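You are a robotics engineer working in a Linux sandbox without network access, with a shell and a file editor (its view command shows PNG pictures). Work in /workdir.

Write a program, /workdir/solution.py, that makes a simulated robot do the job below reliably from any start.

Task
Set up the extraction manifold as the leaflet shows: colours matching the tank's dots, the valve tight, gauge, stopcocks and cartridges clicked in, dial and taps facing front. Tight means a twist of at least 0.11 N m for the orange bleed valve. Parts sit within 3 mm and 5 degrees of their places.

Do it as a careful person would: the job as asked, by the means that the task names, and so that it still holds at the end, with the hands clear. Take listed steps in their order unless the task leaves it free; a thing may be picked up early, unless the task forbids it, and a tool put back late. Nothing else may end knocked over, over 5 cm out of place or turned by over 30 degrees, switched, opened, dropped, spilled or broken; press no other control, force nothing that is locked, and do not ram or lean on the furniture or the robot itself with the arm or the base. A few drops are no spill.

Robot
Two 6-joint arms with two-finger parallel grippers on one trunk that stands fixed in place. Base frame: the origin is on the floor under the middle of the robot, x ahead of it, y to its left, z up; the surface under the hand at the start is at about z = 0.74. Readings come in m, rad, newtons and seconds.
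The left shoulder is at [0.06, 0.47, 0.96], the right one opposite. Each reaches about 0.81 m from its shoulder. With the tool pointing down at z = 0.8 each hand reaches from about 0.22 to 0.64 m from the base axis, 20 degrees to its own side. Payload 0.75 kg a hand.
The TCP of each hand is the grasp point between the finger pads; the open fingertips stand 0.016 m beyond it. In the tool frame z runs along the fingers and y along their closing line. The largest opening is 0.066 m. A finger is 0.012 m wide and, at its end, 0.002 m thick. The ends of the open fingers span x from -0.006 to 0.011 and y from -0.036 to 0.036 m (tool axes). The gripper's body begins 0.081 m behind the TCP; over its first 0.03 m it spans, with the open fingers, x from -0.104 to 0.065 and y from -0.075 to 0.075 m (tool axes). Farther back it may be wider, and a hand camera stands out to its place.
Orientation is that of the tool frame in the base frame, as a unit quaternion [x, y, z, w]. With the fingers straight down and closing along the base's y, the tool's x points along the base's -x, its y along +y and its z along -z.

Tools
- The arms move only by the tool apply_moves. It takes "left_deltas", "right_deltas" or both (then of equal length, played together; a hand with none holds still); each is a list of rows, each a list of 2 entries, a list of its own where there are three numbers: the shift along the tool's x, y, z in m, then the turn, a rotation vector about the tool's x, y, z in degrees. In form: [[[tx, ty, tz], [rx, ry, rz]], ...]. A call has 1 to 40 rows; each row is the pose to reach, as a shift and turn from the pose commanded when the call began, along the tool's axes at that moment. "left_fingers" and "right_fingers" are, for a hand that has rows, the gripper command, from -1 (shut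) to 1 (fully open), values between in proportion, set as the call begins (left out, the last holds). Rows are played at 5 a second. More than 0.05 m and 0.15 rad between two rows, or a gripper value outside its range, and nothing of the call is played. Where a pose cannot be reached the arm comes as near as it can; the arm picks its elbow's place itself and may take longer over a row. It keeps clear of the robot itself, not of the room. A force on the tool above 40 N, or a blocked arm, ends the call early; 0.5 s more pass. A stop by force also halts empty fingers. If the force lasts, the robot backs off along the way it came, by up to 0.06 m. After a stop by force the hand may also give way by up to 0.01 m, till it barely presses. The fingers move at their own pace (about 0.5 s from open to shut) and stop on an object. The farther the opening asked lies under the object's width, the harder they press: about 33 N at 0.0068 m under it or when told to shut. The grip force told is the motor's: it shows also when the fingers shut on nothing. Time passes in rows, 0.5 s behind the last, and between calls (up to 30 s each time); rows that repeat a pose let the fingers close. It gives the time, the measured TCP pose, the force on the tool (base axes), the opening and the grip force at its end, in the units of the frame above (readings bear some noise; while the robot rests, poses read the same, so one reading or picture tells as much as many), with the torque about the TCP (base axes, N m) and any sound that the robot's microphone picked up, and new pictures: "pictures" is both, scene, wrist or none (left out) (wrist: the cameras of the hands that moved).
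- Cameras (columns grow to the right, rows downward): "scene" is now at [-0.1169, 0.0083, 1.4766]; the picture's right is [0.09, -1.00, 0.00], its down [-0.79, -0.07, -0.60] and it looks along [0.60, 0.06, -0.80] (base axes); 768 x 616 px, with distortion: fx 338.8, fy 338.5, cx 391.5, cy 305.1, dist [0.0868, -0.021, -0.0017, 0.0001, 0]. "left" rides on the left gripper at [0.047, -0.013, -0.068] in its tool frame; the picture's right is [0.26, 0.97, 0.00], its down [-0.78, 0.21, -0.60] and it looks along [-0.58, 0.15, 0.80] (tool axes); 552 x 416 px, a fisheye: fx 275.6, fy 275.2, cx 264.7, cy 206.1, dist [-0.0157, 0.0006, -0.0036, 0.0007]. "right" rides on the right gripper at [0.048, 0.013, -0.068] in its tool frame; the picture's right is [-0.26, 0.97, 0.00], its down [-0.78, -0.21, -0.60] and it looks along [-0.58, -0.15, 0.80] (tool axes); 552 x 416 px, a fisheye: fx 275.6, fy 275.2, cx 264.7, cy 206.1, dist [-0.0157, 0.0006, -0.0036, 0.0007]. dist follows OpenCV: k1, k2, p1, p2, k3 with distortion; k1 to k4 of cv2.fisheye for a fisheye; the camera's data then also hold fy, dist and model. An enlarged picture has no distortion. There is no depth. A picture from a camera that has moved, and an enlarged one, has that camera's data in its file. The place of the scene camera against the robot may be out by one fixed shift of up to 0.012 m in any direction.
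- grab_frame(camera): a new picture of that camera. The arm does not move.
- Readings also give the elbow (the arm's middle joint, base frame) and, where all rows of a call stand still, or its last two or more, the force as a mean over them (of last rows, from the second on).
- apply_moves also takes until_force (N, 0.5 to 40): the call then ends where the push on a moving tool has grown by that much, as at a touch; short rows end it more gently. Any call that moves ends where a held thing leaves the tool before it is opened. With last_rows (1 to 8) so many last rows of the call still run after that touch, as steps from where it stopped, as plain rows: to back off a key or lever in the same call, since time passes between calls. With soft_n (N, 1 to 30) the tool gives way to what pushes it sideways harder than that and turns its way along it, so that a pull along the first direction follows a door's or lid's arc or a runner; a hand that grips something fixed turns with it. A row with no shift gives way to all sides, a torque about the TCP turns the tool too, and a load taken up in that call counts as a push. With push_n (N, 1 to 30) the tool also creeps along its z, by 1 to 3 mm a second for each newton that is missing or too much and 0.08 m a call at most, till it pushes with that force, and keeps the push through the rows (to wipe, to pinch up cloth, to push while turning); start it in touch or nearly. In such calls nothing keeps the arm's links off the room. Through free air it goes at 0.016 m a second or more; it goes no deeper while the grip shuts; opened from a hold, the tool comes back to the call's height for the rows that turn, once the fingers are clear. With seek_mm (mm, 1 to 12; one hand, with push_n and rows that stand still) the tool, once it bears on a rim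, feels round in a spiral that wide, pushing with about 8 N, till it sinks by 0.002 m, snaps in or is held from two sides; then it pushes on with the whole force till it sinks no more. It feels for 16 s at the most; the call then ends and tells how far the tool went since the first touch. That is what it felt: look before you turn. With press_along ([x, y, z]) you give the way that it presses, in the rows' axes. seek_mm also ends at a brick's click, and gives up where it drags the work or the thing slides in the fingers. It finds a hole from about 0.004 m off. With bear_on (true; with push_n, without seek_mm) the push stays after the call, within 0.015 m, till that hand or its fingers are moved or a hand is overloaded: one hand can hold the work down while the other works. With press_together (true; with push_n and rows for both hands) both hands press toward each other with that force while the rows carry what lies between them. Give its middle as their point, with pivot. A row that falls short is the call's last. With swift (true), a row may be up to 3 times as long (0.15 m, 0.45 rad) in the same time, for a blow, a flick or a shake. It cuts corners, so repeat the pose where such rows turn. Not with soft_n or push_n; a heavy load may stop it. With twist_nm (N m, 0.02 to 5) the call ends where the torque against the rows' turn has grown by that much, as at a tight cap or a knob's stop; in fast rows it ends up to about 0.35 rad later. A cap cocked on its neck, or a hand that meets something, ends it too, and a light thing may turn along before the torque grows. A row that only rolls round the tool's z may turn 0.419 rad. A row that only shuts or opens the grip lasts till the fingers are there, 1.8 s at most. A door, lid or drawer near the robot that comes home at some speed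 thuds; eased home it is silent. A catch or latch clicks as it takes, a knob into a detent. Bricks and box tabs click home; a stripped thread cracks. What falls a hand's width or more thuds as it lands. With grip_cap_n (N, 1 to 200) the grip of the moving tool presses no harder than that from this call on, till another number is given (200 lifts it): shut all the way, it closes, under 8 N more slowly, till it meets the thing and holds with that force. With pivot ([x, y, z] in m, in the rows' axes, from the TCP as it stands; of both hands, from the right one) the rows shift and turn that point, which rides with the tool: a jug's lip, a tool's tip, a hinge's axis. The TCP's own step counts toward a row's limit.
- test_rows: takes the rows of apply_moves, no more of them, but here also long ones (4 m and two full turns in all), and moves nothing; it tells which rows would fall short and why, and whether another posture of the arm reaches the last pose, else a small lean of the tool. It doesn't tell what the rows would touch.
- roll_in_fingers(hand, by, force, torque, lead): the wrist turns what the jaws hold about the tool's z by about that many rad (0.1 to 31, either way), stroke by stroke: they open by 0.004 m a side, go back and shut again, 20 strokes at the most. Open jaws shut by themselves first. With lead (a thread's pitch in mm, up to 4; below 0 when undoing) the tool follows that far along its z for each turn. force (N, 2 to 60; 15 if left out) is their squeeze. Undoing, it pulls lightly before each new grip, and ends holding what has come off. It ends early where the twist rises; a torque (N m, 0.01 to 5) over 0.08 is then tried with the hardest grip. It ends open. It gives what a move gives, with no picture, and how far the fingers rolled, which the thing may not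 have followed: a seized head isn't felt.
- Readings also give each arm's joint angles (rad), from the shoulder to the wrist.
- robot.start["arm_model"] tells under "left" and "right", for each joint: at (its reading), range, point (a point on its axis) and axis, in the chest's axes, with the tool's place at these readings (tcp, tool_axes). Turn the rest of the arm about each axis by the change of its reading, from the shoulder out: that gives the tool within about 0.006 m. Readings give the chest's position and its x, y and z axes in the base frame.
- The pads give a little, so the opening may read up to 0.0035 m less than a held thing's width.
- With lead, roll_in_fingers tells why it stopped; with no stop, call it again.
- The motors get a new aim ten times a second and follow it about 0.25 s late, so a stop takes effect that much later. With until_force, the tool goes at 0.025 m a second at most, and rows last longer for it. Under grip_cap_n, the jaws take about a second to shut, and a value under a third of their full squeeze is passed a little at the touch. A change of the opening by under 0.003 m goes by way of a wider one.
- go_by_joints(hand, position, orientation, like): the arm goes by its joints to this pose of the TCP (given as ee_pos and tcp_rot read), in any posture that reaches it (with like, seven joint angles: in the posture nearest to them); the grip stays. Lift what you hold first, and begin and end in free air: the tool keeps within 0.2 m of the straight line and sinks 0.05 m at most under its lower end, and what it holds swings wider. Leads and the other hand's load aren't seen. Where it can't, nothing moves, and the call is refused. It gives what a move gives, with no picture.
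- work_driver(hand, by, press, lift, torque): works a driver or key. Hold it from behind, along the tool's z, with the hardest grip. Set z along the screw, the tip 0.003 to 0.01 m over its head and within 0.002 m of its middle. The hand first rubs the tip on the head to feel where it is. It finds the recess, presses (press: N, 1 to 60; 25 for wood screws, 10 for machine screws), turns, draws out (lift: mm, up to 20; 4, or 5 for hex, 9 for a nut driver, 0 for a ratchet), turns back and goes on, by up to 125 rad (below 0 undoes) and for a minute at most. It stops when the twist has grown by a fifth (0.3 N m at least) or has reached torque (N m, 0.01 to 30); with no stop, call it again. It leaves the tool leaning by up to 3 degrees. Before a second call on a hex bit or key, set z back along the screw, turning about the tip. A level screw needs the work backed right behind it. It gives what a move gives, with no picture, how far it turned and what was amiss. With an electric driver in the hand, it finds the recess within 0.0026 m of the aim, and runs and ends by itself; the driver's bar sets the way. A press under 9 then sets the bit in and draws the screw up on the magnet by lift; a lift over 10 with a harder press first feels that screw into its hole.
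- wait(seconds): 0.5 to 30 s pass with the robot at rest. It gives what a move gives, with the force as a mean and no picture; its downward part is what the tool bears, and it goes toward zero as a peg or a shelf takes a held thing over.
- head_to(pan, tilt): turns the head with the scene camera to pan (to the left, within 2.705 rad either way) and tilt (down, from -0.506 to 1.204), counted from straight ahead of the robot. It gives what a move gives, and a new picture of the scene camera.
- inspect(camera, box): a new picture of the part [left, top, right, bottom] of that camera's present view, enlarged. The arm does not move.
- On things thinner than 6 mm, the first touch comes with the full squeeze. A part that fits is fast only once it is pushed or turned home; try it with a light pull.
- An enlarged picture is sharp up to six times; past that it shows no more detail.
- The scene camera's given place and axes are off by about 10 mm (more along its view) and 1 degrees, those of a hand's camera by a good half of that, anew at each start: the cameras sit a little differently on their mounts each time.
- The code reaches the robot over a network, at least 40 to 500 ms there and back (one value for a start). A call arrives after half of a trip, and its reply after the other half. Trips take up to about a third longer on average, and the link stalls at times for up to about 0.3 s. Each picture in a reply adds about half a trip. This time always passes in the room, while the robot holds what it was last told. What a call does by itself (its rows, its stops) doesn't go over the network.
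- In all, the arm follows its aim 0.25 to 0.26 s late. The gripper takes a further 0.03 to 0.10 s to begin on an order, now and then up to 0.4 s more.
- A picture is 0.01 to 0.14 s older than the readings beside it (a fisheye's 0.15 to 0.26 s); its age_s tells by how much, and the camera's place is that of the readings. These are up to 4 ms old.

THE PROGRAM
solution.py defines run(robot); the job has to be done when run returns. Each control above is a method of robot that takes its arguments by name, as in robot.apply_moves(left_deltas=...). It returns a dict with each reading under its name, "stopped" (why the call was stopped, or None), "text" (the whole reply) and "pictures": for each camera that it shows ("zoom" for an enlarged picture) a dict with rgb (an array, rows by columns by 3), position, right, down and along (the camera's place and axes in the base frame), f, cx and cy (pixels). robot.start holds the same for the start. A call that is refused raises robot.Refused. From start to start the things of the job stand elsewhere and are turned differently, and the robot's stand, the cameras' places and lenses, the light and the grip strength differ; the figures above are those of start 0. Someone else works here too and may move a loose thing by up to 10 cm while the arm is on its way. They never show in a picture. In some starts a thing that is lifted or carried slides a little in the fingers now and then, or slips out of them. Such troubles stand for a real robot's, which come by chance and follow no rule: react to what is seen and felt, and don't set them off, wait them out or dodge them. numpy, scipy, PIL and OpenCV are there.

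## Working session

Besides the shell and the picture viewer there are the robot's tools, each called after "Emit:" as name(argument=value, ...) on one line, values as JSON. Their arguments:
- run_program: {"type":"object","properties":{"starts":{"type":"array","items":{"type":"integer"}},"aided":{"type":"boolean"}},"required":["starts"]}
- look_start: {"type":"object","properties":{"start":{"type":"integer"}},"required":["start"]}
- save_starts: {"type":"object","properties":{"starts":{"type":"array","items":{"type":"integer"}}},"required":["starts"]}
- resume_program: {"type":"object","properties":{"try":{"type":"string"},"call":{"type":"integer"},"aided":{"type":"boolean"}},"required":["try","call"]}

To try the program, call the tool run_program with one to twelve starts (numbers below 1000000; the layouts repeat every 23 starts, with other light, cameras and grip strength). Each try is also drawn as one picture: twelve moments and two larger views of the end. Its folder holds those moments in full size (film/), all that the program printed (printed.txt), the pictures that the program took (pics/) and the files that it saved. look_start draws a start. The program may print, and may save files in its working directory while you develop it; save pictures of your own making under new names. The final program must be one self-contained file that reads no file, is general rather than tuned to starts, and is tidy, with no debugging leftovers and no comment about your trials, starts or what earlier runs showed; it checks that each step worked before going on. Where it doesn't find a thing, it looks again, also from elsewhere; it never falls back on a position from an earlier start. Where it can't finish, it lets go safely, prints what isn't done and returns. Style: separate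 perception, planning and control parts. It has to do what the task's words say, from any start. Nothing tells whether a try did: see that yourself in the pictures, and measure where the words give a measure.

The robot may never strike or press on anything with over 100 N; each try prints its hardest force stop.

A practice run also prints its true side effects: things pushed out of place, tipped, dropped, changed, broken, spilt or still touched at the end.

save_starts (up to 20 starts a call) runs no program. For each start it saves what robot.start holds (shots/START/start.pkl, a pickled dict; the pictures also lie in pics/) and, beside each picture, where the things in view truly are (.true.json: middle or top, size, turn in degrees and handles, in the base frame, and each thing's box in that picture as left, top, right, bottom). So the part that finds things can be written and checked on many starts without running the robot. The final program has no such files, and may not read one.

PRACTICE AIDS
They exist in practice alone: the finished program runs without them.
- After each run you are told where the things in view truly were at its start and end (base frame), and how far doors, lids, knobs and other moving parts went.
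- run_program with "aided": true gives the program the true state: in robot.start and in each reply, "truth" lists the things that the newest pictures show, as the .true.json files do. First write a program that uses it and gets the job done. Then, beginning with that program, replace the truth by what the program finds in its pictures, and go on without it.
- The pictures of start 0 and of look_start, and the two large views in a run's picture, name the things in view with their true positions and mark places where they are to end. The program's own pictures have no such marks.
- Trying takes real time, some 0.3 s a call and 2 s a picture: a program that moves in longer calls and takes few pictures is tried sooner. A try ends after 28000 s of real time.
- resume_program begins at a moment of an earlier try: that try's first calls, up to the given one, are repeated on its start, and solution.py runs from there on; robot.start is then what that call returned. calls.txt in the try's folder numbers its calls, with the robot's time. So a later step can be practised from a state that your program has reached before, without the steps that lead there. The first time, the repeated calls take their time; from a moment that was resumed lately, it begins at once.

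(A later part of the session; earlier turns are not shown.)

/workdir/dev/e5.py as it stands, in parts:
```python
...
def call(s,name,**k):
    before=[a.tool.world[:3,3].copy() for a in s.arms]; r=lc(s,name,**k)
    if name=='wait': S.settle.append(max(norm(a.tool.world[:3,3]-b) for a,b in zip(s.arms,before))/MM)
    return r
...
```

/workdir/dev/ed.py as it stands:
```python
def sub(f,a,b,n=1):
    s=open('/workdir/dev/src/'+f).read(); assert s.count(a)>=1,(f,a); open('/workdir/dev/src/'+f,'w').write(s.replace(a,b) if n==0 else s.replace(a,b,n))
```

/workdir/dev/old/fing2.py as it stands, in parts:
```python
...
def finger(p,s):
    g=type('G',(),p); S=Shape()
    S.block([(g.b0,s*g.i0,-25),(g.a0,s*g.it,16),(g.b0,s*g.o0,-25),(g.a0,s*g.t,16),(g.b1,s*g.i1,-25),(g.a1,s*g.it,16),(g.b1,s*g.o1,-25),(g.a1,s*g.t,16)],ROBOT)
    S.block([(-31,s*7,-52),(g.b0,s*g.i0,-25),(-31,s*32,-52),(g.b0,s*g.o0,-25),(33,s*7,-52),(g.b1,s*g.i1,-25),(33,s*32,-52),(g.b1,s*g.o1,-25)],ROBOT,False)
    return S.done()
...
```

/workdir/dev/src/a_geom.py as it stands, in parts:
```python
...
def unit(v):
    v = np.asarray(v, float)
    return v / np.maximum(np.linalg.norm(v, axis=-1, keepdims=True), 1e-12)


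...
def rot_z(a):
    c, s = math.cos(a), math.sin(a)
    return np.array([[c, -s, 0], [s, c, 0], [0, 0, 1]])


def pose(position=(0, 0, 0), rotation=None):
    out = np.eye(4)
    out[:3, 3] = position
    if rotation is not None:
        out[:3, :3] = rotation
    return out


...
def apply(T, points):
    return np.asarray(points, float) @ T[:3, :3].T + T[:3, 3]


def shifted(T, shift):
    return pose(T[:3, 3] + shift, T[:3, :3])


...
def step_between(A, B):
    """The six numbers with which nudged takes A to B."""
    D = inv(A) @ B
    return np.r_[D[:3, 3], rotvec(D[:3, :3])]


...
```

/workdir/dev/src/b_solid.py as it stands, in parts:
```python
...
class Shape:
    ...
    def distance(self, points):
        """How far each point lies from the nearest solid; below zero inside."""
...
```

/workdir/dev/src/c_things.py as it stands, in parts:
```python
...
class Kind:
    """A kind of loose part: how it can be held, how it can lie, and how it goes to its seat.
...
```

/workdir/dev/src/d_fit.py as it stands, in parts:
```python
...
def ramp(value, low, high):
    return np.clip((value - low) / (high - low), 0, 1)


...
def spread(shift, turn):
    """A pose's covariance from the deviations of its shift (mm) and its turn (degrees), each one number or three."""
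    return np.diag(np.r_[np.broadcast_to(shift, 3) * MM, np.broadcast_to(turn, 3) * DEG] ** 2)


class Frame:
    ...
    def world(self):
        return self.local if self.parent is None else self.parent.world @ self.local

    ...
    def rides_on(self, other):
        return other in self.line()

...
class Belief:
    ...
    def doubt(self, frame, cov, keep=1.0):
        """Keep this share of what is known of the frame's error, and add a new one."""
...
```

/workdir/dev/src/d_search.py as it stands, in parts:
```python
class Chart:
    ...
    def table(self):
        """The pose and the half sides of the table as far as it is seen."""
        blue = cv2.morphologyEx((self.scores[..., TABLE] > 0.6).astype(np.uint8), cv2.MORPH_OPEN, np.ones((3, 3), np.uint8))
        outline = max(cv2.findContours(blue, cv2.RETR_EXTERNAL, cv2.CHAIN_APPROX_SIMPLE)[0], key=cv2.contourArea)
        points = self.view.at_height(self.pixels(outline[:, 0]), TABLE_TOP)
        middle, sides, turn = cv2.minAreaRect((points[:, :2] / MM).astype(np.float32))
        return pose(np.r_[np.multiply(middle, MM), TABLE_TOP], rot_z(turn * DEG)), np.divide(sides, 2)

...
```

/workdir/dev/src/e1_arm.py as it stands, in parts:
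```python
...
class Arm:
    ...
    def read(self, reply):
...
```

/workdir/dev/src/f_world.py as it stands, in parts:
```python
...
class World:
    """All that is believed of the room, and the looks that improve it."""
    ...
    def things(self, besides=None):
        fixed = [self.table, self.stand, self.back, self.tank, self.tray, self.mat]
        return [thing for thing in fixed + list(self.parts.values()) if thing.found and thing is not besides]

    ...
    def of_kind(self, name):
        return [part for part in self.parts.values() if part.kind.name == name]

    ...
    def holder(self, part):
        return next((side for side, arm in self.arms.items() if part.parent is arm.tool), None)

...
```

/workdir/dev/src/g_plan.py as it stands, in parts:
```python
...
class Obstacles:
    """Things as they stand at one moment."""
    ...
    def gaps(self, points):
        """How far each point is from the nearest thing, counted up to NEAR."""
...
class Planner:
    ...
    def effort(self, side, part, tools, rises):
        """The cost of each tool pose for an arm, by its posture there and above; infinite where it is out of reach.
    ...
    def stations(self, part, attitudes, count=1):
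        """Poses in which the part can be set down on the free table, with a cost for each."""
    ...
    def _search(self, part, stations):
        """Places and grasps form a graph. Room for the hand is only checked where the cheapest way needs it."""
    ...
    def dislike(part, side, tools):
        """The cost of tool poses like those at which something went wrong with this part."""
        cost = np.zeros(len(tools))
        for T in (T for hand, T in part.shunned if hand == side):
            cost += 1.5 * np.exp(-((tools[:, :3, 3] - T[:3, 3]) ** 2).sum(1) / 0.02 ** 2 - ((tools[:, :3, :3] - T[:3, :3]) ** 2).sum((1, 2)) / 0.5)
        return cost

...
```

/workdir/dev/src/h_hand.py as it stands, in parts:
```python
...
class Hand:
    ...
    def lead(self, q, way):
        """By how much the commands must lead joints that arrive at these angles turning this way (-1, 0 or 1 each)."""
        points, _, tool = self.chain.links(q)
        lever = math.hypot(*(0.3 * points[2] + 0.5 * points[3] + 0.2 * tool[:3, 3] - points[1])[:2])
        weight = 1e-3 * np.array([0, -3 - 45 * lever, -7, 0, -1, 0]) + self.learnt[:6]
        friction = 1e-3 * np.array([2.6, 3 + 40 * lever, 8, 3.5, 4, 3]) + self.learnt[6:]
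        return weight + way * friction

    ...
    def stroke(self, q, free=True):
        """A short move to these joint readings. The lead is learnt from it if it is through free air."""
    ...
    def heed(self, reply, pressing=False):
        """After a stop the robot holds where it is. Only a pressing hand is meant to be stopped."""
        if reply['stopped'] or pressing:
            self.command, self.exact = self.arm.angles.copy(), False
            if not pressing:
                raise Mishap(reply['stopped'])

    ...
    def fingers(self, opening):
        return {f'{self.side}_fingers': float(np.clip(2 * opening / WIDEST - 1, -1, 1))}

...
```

```bash
cd /workdir; cp -r dev/src dev/src_before_batch; cat > /tmp/ed1.py <<'EOF'
from ed import sub
# ---------------- control
f='h_hand'
sub(f,'''    """Passes calls to the robot and keeps the arms' readings up to date."""

    def __init__(self, robot):
        self.robot, self.arms, self.moved = robot, [], False
''','''    """Passes calls to the robot, and the readings and sounds of each reply to the world."""

    def __init__(self, robot):
        self.robot, self.moved = robot, False
        self.world = World(self)
''')
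sub(f,'''        for arm in self.arms:
            if f'{arm.side}_ee_pos' in reply:
                arm.read(reply)
''','''        for arm in self.world.arms.values():
            if f'{arm.side}_ee_pos' in reply:
                arm.read(reply)
        for sound in reply['text'].partition('heard: ')[2].partition('\\n')[0].split(', '):
            self.world.hear(sound)
''')
sub(f,'''        self.heed(reply)
        turned =''','''        self.heed(reply)
        self.link.call('wait', seconds=0.5)
        turned =''')
sub(f,'''            self.doubt += 0.002 * self.UNSURE - gain @ slope @ self.doubt
        return reply
''','''            self.doubt += 0.002 * self.UNSURE - gain @ slope @ self.doubt
''')
sub(f,'''        aims, q = [], self.arm.angles
''','''        if not self.exact:
            self.stroke(self.arm.angles)
        aims, q = [], self.arm.angles
''')
sub(f,'''        return self.play([self.command] * 3, **self.fingers(opening), **options)''',
'''        """Move the fingers, with the arm at ease so that it neither pushes nor springs."""
        command = self.arm.angles + self.lead(self.arm.angles, 0) if self.exact else self.command
        return self.play([command] * 3, **self.fingers(opening), **options)''')
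# ---------------- world
f='f_world'
sub(f,'''        link.arms = list(self.arms.values())
''','')
sub(f,'''        self.parts = {}
''','''        self.parts, self.in_work = {}, None
''')
sub(f,'''    def inland(self, points):''','''    def riders(self, thing):
        return [part for part in self.parts.values() if part is not thing and part.rides_on(thing)]

    def inland(self, points):''')
sub(f,'''        part.found = part.seated = part.sure = False
''','''        part.found = part.seated = part.sure = False

    def hear(self, sound):
        """A snap is the part in work clicking in. A pop is that part coming loose, or the stopcock under it."""
        part = self.in_work
        if sound == 'snap' and part:
            part.fast = True
        if sound == 'pop' and part:
            if part.kind.name == 'cartridge' and self.carrier(part)[0].fast:
                part = self.carrier(part)[0]
                self.belief.doubt(part, spread(0.5, (1, 1, 6)))
            part.fast = part.seated = False
''')
sub(f,'''    def accept(self, part):
        """The part is seated: it is where its seat lets it be, and rides on its carrier from now on."""
        carrier, turn = self.carrier(part)[0], inv(self.seat(part)) @ part.world
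        wanted = self.seat(part) @ pose(rotation=rot_z(math.atan2(turn[1, 0], turn[0, 0])))
        play = {'rack': (3, 0.1), 'tube': (1, 1.5), 'lid': (0.8, 0.1)}.get(part.kind.name, (0.3, 0.7))
''','''    def as_seated(self, part, turn=0.0):
        """The part's pose in its seat if it faces as it does now, or is turned by so much."""
        D = inv(self.seat(part)) @ part.world
        return self.seat(part) @ pose(rotation=rot_z(math.atan2(D[1, 0], D[0, 0]) + turn))

    def accept(self, part):
        """The part is seated: it is where its seat lets it be, and rides on its carrier from now on."""
        carrier, wanted = self.carrier(part)[0], self.as_seated(part)
        play = {'rack': (3, 0.1), 'tube': (1, 1.5), 'lid': (0.8, 0.1)}.get(part.kind.name, (0.3, 0.7))
        self.belief.doubt(part, np.diag(step_between(part.world, wanted) / 2) ** 2)
''')
f='f_zfind'
sub(f,'''            riders = [part for part in world.parts.values() if part.seated and part.rides_on(thing)]
''','')
sub(f,'besides=riders, least=0.35','besides=world.riders(thing), least=0.35')
sub(f,'if part.found and not part.seated and not world.holder(part):','if part.found and part.parent is None and not part.fast:')
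# ---------------- kinds
f='c_things'
sub(f,'''        self.clicks = name in ('gauge', 'stopcock', 'cartridge')
''','''        self.clicks = name in ('gauge', 'stopcock', 'cartridge')
        self.steady = [R for R in self.rests if -0.9 < R[2, 2] < (0.9 if self.clicks else 2)]
''')
sub(f,'''                        points = apply(inv(grasp), skin)
                        points[:, 1] = np.abs(points[:, 1]) - width * MM / 2
                        points = points[points[:, 1] > 0]
                        fits = not len(points) or finger.distance(points).min() > -0.3 * MM
''','''                        fits = self.fits(apply(inv(grasp), skin), width * MM, finger)
''')
sub(f,'''(np.array(column) for column in zip(*found))
''','''(np.array(column) for column in zip(*found))

    @staticmethod
    def fits(points, width, finger):
        """Whether the fingers can shut to the width on a part's points, and pass by those that jut out."""
        points[:, 1] = np.abs(points[:, 1]) - width / 2
        jutting = points[points[:, 1] > 3.2 * MM]
        passed = np.vstack([jutting - EY * way * MM for way in range(0, 8, 2)])
        return all(not len(some) or finger.distance(some).min() > room
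                   for some, room in ((points[points[:, 1] > 0], -0.3 * MM), (passed, 1.2 * MM)))
''')
sub(f,'''    any_yaw, upright = Kind.HEADINGS, (0, 0)
''','''    any_yaw, astride, upright = Kind.HEADINGS, (0, 15, 165, 180, 195, 345), (0, 0)
''')
sub(f,'''        Kind('stopcock', stopcock_shape, None, [(25, 12, None, 0), (27.5, 12, None, 0.4), (16, 12, (0, 180), 0.3)],
''','''        Kind('stopcock', stopcock_shape, None,
             [(25, 12, None, 0), (27.5, 12, None, 0.4), (29, 12, None, 1), (20, 12, astride, 0.3), (16, 12, astride, 0.3)],
''')
# ---------------- planner
f='g_plan'
sub(f,'''@dataclasses.dataclass
class Leg:
    """One hand takes a part to its seat, or sets it down on the way there. Last is the hand that is to seat it."""
    side: str
    grasp: np.ndarray
    width: float
    taking: Access
    target: np.ndarray
    drop: float
    final: bool
    last: str
''','''@dataclasses.dataclass
class Spot:
    """Where a part may be put, at what cost: into a carrier or (None) on the table. It is let go its drop above."""
    place: np.ndarray
    cost: float
    carrier: Thing = None
    drop: float = 0.0
    final: bool = False


@dataclasses.dataclass
class Leg:
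    """One hand takes a part to its seat, or sets it down on the way there. Last is the hand that is to seat it."""
    side: str
    grasp: np.ndarray
    width: float
    taking: Access
    spot: Spot
    last: str
''')
sub(f,'''        ways = [-tool[:3, 2], unit(EZ - tool[:3, 2]), EZ]
''','''        ways = [-tool[:3, 2], unit(EZ - tool[:3, 2]), EZ]
        shut = (obstacles.gaps(apply(tool, probes.at(width))) - probes.margins).min()
''')
sub(f,'''            if best and best.cost <= narrow:''','''            if shut <= -graze or (best and best.cost <= narrow):''')
sub(f,'''            there = (obstacles.gaps(points) - probes.margins).min()
''','''            there = min(shut, (obstacles.gaps(points) - probes.margins).min())
''')
sub(f,'''        """Poses in which the part can be set down on the free table, with a cost for each."""''','''        """Spots on the free table where the part can be set down."""''')
sub(f,'found += [(pose(spot, rot_z(yaw)), 0.0) for spot in spots[free]]','found += [Spot(pose(spot, rot_z(yaw)), self.DETOUR) for spot in spots[free]]')
sub(f,'''            found.append((pose(place, R), 0.5 * (R[2, 2] < 0.9)))
        return found
''','''            found.append(Spot(pose(place, R), self.DETOUR + 0.5 * (R[2, 2] < 0.9)))
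        return found

    def sockets(self, part):
        """A stopcock cannot stand on the table, but it can wait in any free port of the lid, facing any way."""
        if part.kind.name != 'stopcock':
            return []
        obstacles, lid = Obstacles(self.world.things(part)), self.world.carrier(part)[0]
        seats = [self.world.seat(other) for other in self.world.of_kind('stopcock')]
        return [Spot(seat @ pose(rotation=rot_z(yaw)), self.DETOUR, lid, 3 * MM)
                for seat in seats if obstacles.gaps(apply(seat, [EZ * 20 * MM])) > 10 * MM for yaw in Kind.HEADINGS * DEG]
''')
sub(f,'''        rests = [R for R in part.kind.rests if R[2, 2] > -0.9]
        best = self._search(part, [])
''','''        best, rests = self._search(part, []), part.kind.steady
''')
sub(f,'''            if best is None or best[0] > fair:
                best = self._search(part, self.stations(part, attitudes, count)) or best''',
'''            if (best is None or best[0] > fair) and not self.world.riders(part):
                best = self._search(part, self.sockets(part) + self.stations(part, attitudes, count)) or best''')
sub(f,'''        seats = [world.seat(part) @ pose(EZ * drop, rot_z(yaw)) for drop in kind.drops for yaw in kind.yaws]
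        drops = np.r_[0, np.repeat(kind.drops, len(kind.yaws)), np.zeros(len(stations))]
        places = np.array([part.world] + seats + [place for place, _ in stations])
        goal = np.repeat([False, True, False], [1, len(seats), len(stations)])
        toll = np.r_[np.inf, np.zeros(len(seats)), [self.DETOUR + cost for _, cost in stations]] + drops / (10 * MM) + (drops / (20 * MM)) ** 2
''','''        seats = [Spot(world.seat(part) @ pose(rotation=rot_z(yaw)), 0, world.carrier(part)[0], drop, True)
                 for drop in kind.drops for yaw in kind.yaws]
        spots = [Spot(part.world, np.inf)] + seats + stations
        places = np.array([shifted(spot.place, EZ * spot.drop) for spot in spots])
        goal, inside = np.array([(spot.final, spot.carrier is not None) for spot in spots]).T
        drops, toll = np.array([(spot.drop, spot.cost) for spot in spots]).T
        toll += drops / (10 * MM) + (drops / (20 * MM)) ** 2
''')
sub(f,'rises = np.where(goal, kind.rise - drops, self.LIFT)','rises = np.where(inside, kind.rise - drops, self.LIFT)')
sub(f,'np.outer(goal, blind)','np.outer(inside, blind)')
sub(f,'''        costs = np.concatenate([self.effort(side, part, tools[first], rises) + self.dislike(part, side, tools[first]) for side in sides])
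''','''        tools = tools[first]
        costs = np.concatenate([self.effort(side, part, tools, rises) + self.dislike(part, side, tools) for side in sides])
''')
sub(f,'''                access = self.access(sides[side], places[place] @ grasps[g], widths[g], obstacles, own, self.GRAZE * (place == 0))
''','''                graze = self.GRAZE * (place == 0 and part.world[2, 2] < 0.9)
                access = self.access(sides[side], places[place] @ grasps[g], widths[g], obstacles, own, graze)
''')
sub(f,'''                return left[0], Leg(sides[side], grasps[g], widths[g], checked[index[0, column]],
                                    shifted(places[target], -EZ * drops[target]), drops[target], bool(goal[target]),
                                    sides[columns[way[-1][1]] // len(grasps)])''',
'''                last = sides[columns[way[-1][1]] // len(grasps)]
                return left[0], Leg(sides[side], grasps[g], widths[g], checked[index[0, column]], spots[target], last)''')
sub(f,'''            cost += 1.5 * np.exp(-((tools[:, :3, 3] - T[:3, 3]) ** 2).sum(1) / 0.02 ** 2 - ((tools[:, :3, :3] - T[:3, :3]) ** 2).sum((1, 2)) / 0.5)
''','''            cost += 1.5 * np.exp(-(((tools - T) / [0.7, 0.7, 0.7, 0.02]) ** 2).sum((1, 2)))
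''')
sub(f,'[shifted(place, EZ * 30 * MM) @ inv(part.local) for place, _ in stations]','[shifted(spot.place, EZ * 30 * MM) @ inv(part.local) for spot in stations]')
sub(f,'''                worth = min(k - first, 24) * (1 - 0.75 * lean)
                if worth > best[0]:
                    best = worth, side, arc[max(first, k - 24):k + 1]''',
'''                first = max(first, k - 24)
                worth = (k - first) * (1 - 0.75 * lean) * (1 - 0.6 * ramp(q[first:k + 1, 2].min(), 0.9, 0.55))
                if worth > best[0]:
                    best = worth, side, arc[first:k + 1]''')
EOF
cat dev/ed.py; PYTHONPATH=dev python /tmp/ed1.py; cat dev/fake.py | head -40
```

```text
def sub(f,a,b,n=1):
    s=open('/workdir/dev/src/'+f).read(); assert s.count(a)>=1,(f,a); open('/workdir/dev/src/'+f,'w').write(s.replace(a,b) if n==0 else s.replace(a,b,n))
"""Offline scene camera from mosaics."""
exec(open('/workdir/dev/lib.py').read())
KS=[0,24,2,3,4,5,29,7,31,32,33,34]
class FakeRobot:
    class Refused(Exception): pass
    def __init__(s,k):
        m=s.m=pickle.load(open('/workdir/mosaics/%d.pkl'%k,'rb')); s.start=m['start']; s.whole=m['whole']; s.truth=m['truth']; s.n=0
        w=s.whole; s.K=np.array([[w['f'],0,w['cx']-.5],[0,w['fy'],w['cy']-.5],[0,0,1]]); s.F=w['f']*6
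        a,b=s.undist([[0,0],[768,616]]); lo=np.array([-1.05,-.62]); hi=np.array([1.05,.62]); s.c=-lo*s.F; size=((hi-lo)*s.F).astype(int)
        fn='/tmp/big%d.npy'%k
        if os.path.exists(fn): s.big=np.load(fn); return
        Kn=np.array([[s.F,0,s.c[0]],[0,s.F,s.c[1]],[0,0,1]])
        mx,my=cv2.initUndistortRectifyMap(s.K,w['dist'],None,Kn,tuple(size),cv2.CV_32FC1); big=cv2.remap(w['rgb'],mx,my,cv2.INTER_CUBIC)
        for t in m['tiles']:
            im=cv2.imdecode(t['rgb'],1); q=s.F/t['f']; A=np.array([[q,0,s.c[0]-q*(t['cx']-.5)],[0,q,s.c[1]-q*(t['cy']-.5)]])
            mask=np.zeros(im.shape[:2],np.uint8); mask[6:-6,6:-6]=1
            wi=cv2.warpAffine(im,A,tuple(size),flags=cv2.INTER_CUBIC); wm=cv2.warpAffine(mask,A,tuple(size),flags=cv2.INTER_NEAREST)>0; big[wm]=wi[wm]
        s.big=big; np.save(fn,big)
    def undist(s,px): return cv2.undistortPoints(np.array(px,float).reshape(-1,1,2)-.5,s.K,s.whole['dist']).reshape(-1,2)
    def inspect(s,camera,box):
        s.n+=1; l,t,r,b=box; xm,ym=(l+r)/2,(t+b)/2
        p=s.undist([[l,ym],[r,ym],[xm,t],[xm,b]]); lo=np.array([p[0,0],p[2,1]]); hi=np.array([p[1,0],p[3,1]])
        f=min(768/(hi-lo)[0],616/(hi-lo)[1],s.F*1.02); size=((hi-lo)*f).round().astype(int); c=-lo*f
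        q=f/s.F; src=s.big if q>.7 else cv2.GaussianBlur(s.big,(0,0),.35/q)
        im=cv2.warpAffine(src,np.array([[q,0,c[0]-.5-q*s.c[0]],[0,q,c[1]-.5-q*s.c[1]]]),tuple(size),flags=cv2.INTER_LINEAR)
        return dict(pictures=dict(zoom=dict({k:s.whole[k] for k in ('position','right','down','along')},rgb=im,f=f,cx=c[0],cy=c[1])))
def part_of(w,name):
    ws=name.split(); col={v:k for k,v in COLOURS.items()}.get(ws[0]); return w.parts.get((ws[-1],col))
def fake_world(k):
    r=FakeRobot(k); link=Link(r); w=World(link)
    for a in w.arms.values():
        a.joints.angles=a.chain.inverse(pose([0.27,0.42*SIDES[a.side],1.03],leaning(0,0.15))); T=a.chain.forward(a.angles)
        a.read({a.side+'_joint angles':np.insert(a.angles,2,0),a.side+'_ee_pos':T[:3,3],a.side+'_tcp_rot':Rotation.from_matrix(T[:3,:3]).as_quat(),a.side+'_gripper_width':.066})
    w.put(w.camera,camera_pose(r.whole),spread((7,7,12),0.7))
    return r,wTraceback (most recent call last):
  File "/tmp/ed1.py", line 4, in <module>
    sub(f,'''    """Passes calls to the robot and keeps the arms' readings up to date."""
    ~~~^^^^^^^^^^^^^^^^^^^^^^^^^^^^^^^^^^^^^^^^^^^^^^^^^^^^^^^^^^^^^^^^^^^^^^^^^^^^^^^^^^
    
    
    ...<6 lines>...
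            self.world = World(self)
            ^^^^^^^^^^^^^^^^^^^^^^^^
    ''')
    ^^^^
  File "/workdir/dev/ed.py", line 2, in sub
    s=open('/workdir/dev/src/'+f).read(); assert s.count(a)>=1,(f,a); open('/workdir/dev/src/'+f,'w').write(s.replace(a,b) if n==0 else s.replace(a,b,n))
      ~~~~^^^^^^^^^^^^^^^^^^^^^^^
FileNotFoundError: [Errno 2] No such file or directory: '/workdir/dev/src/h_hand'
```

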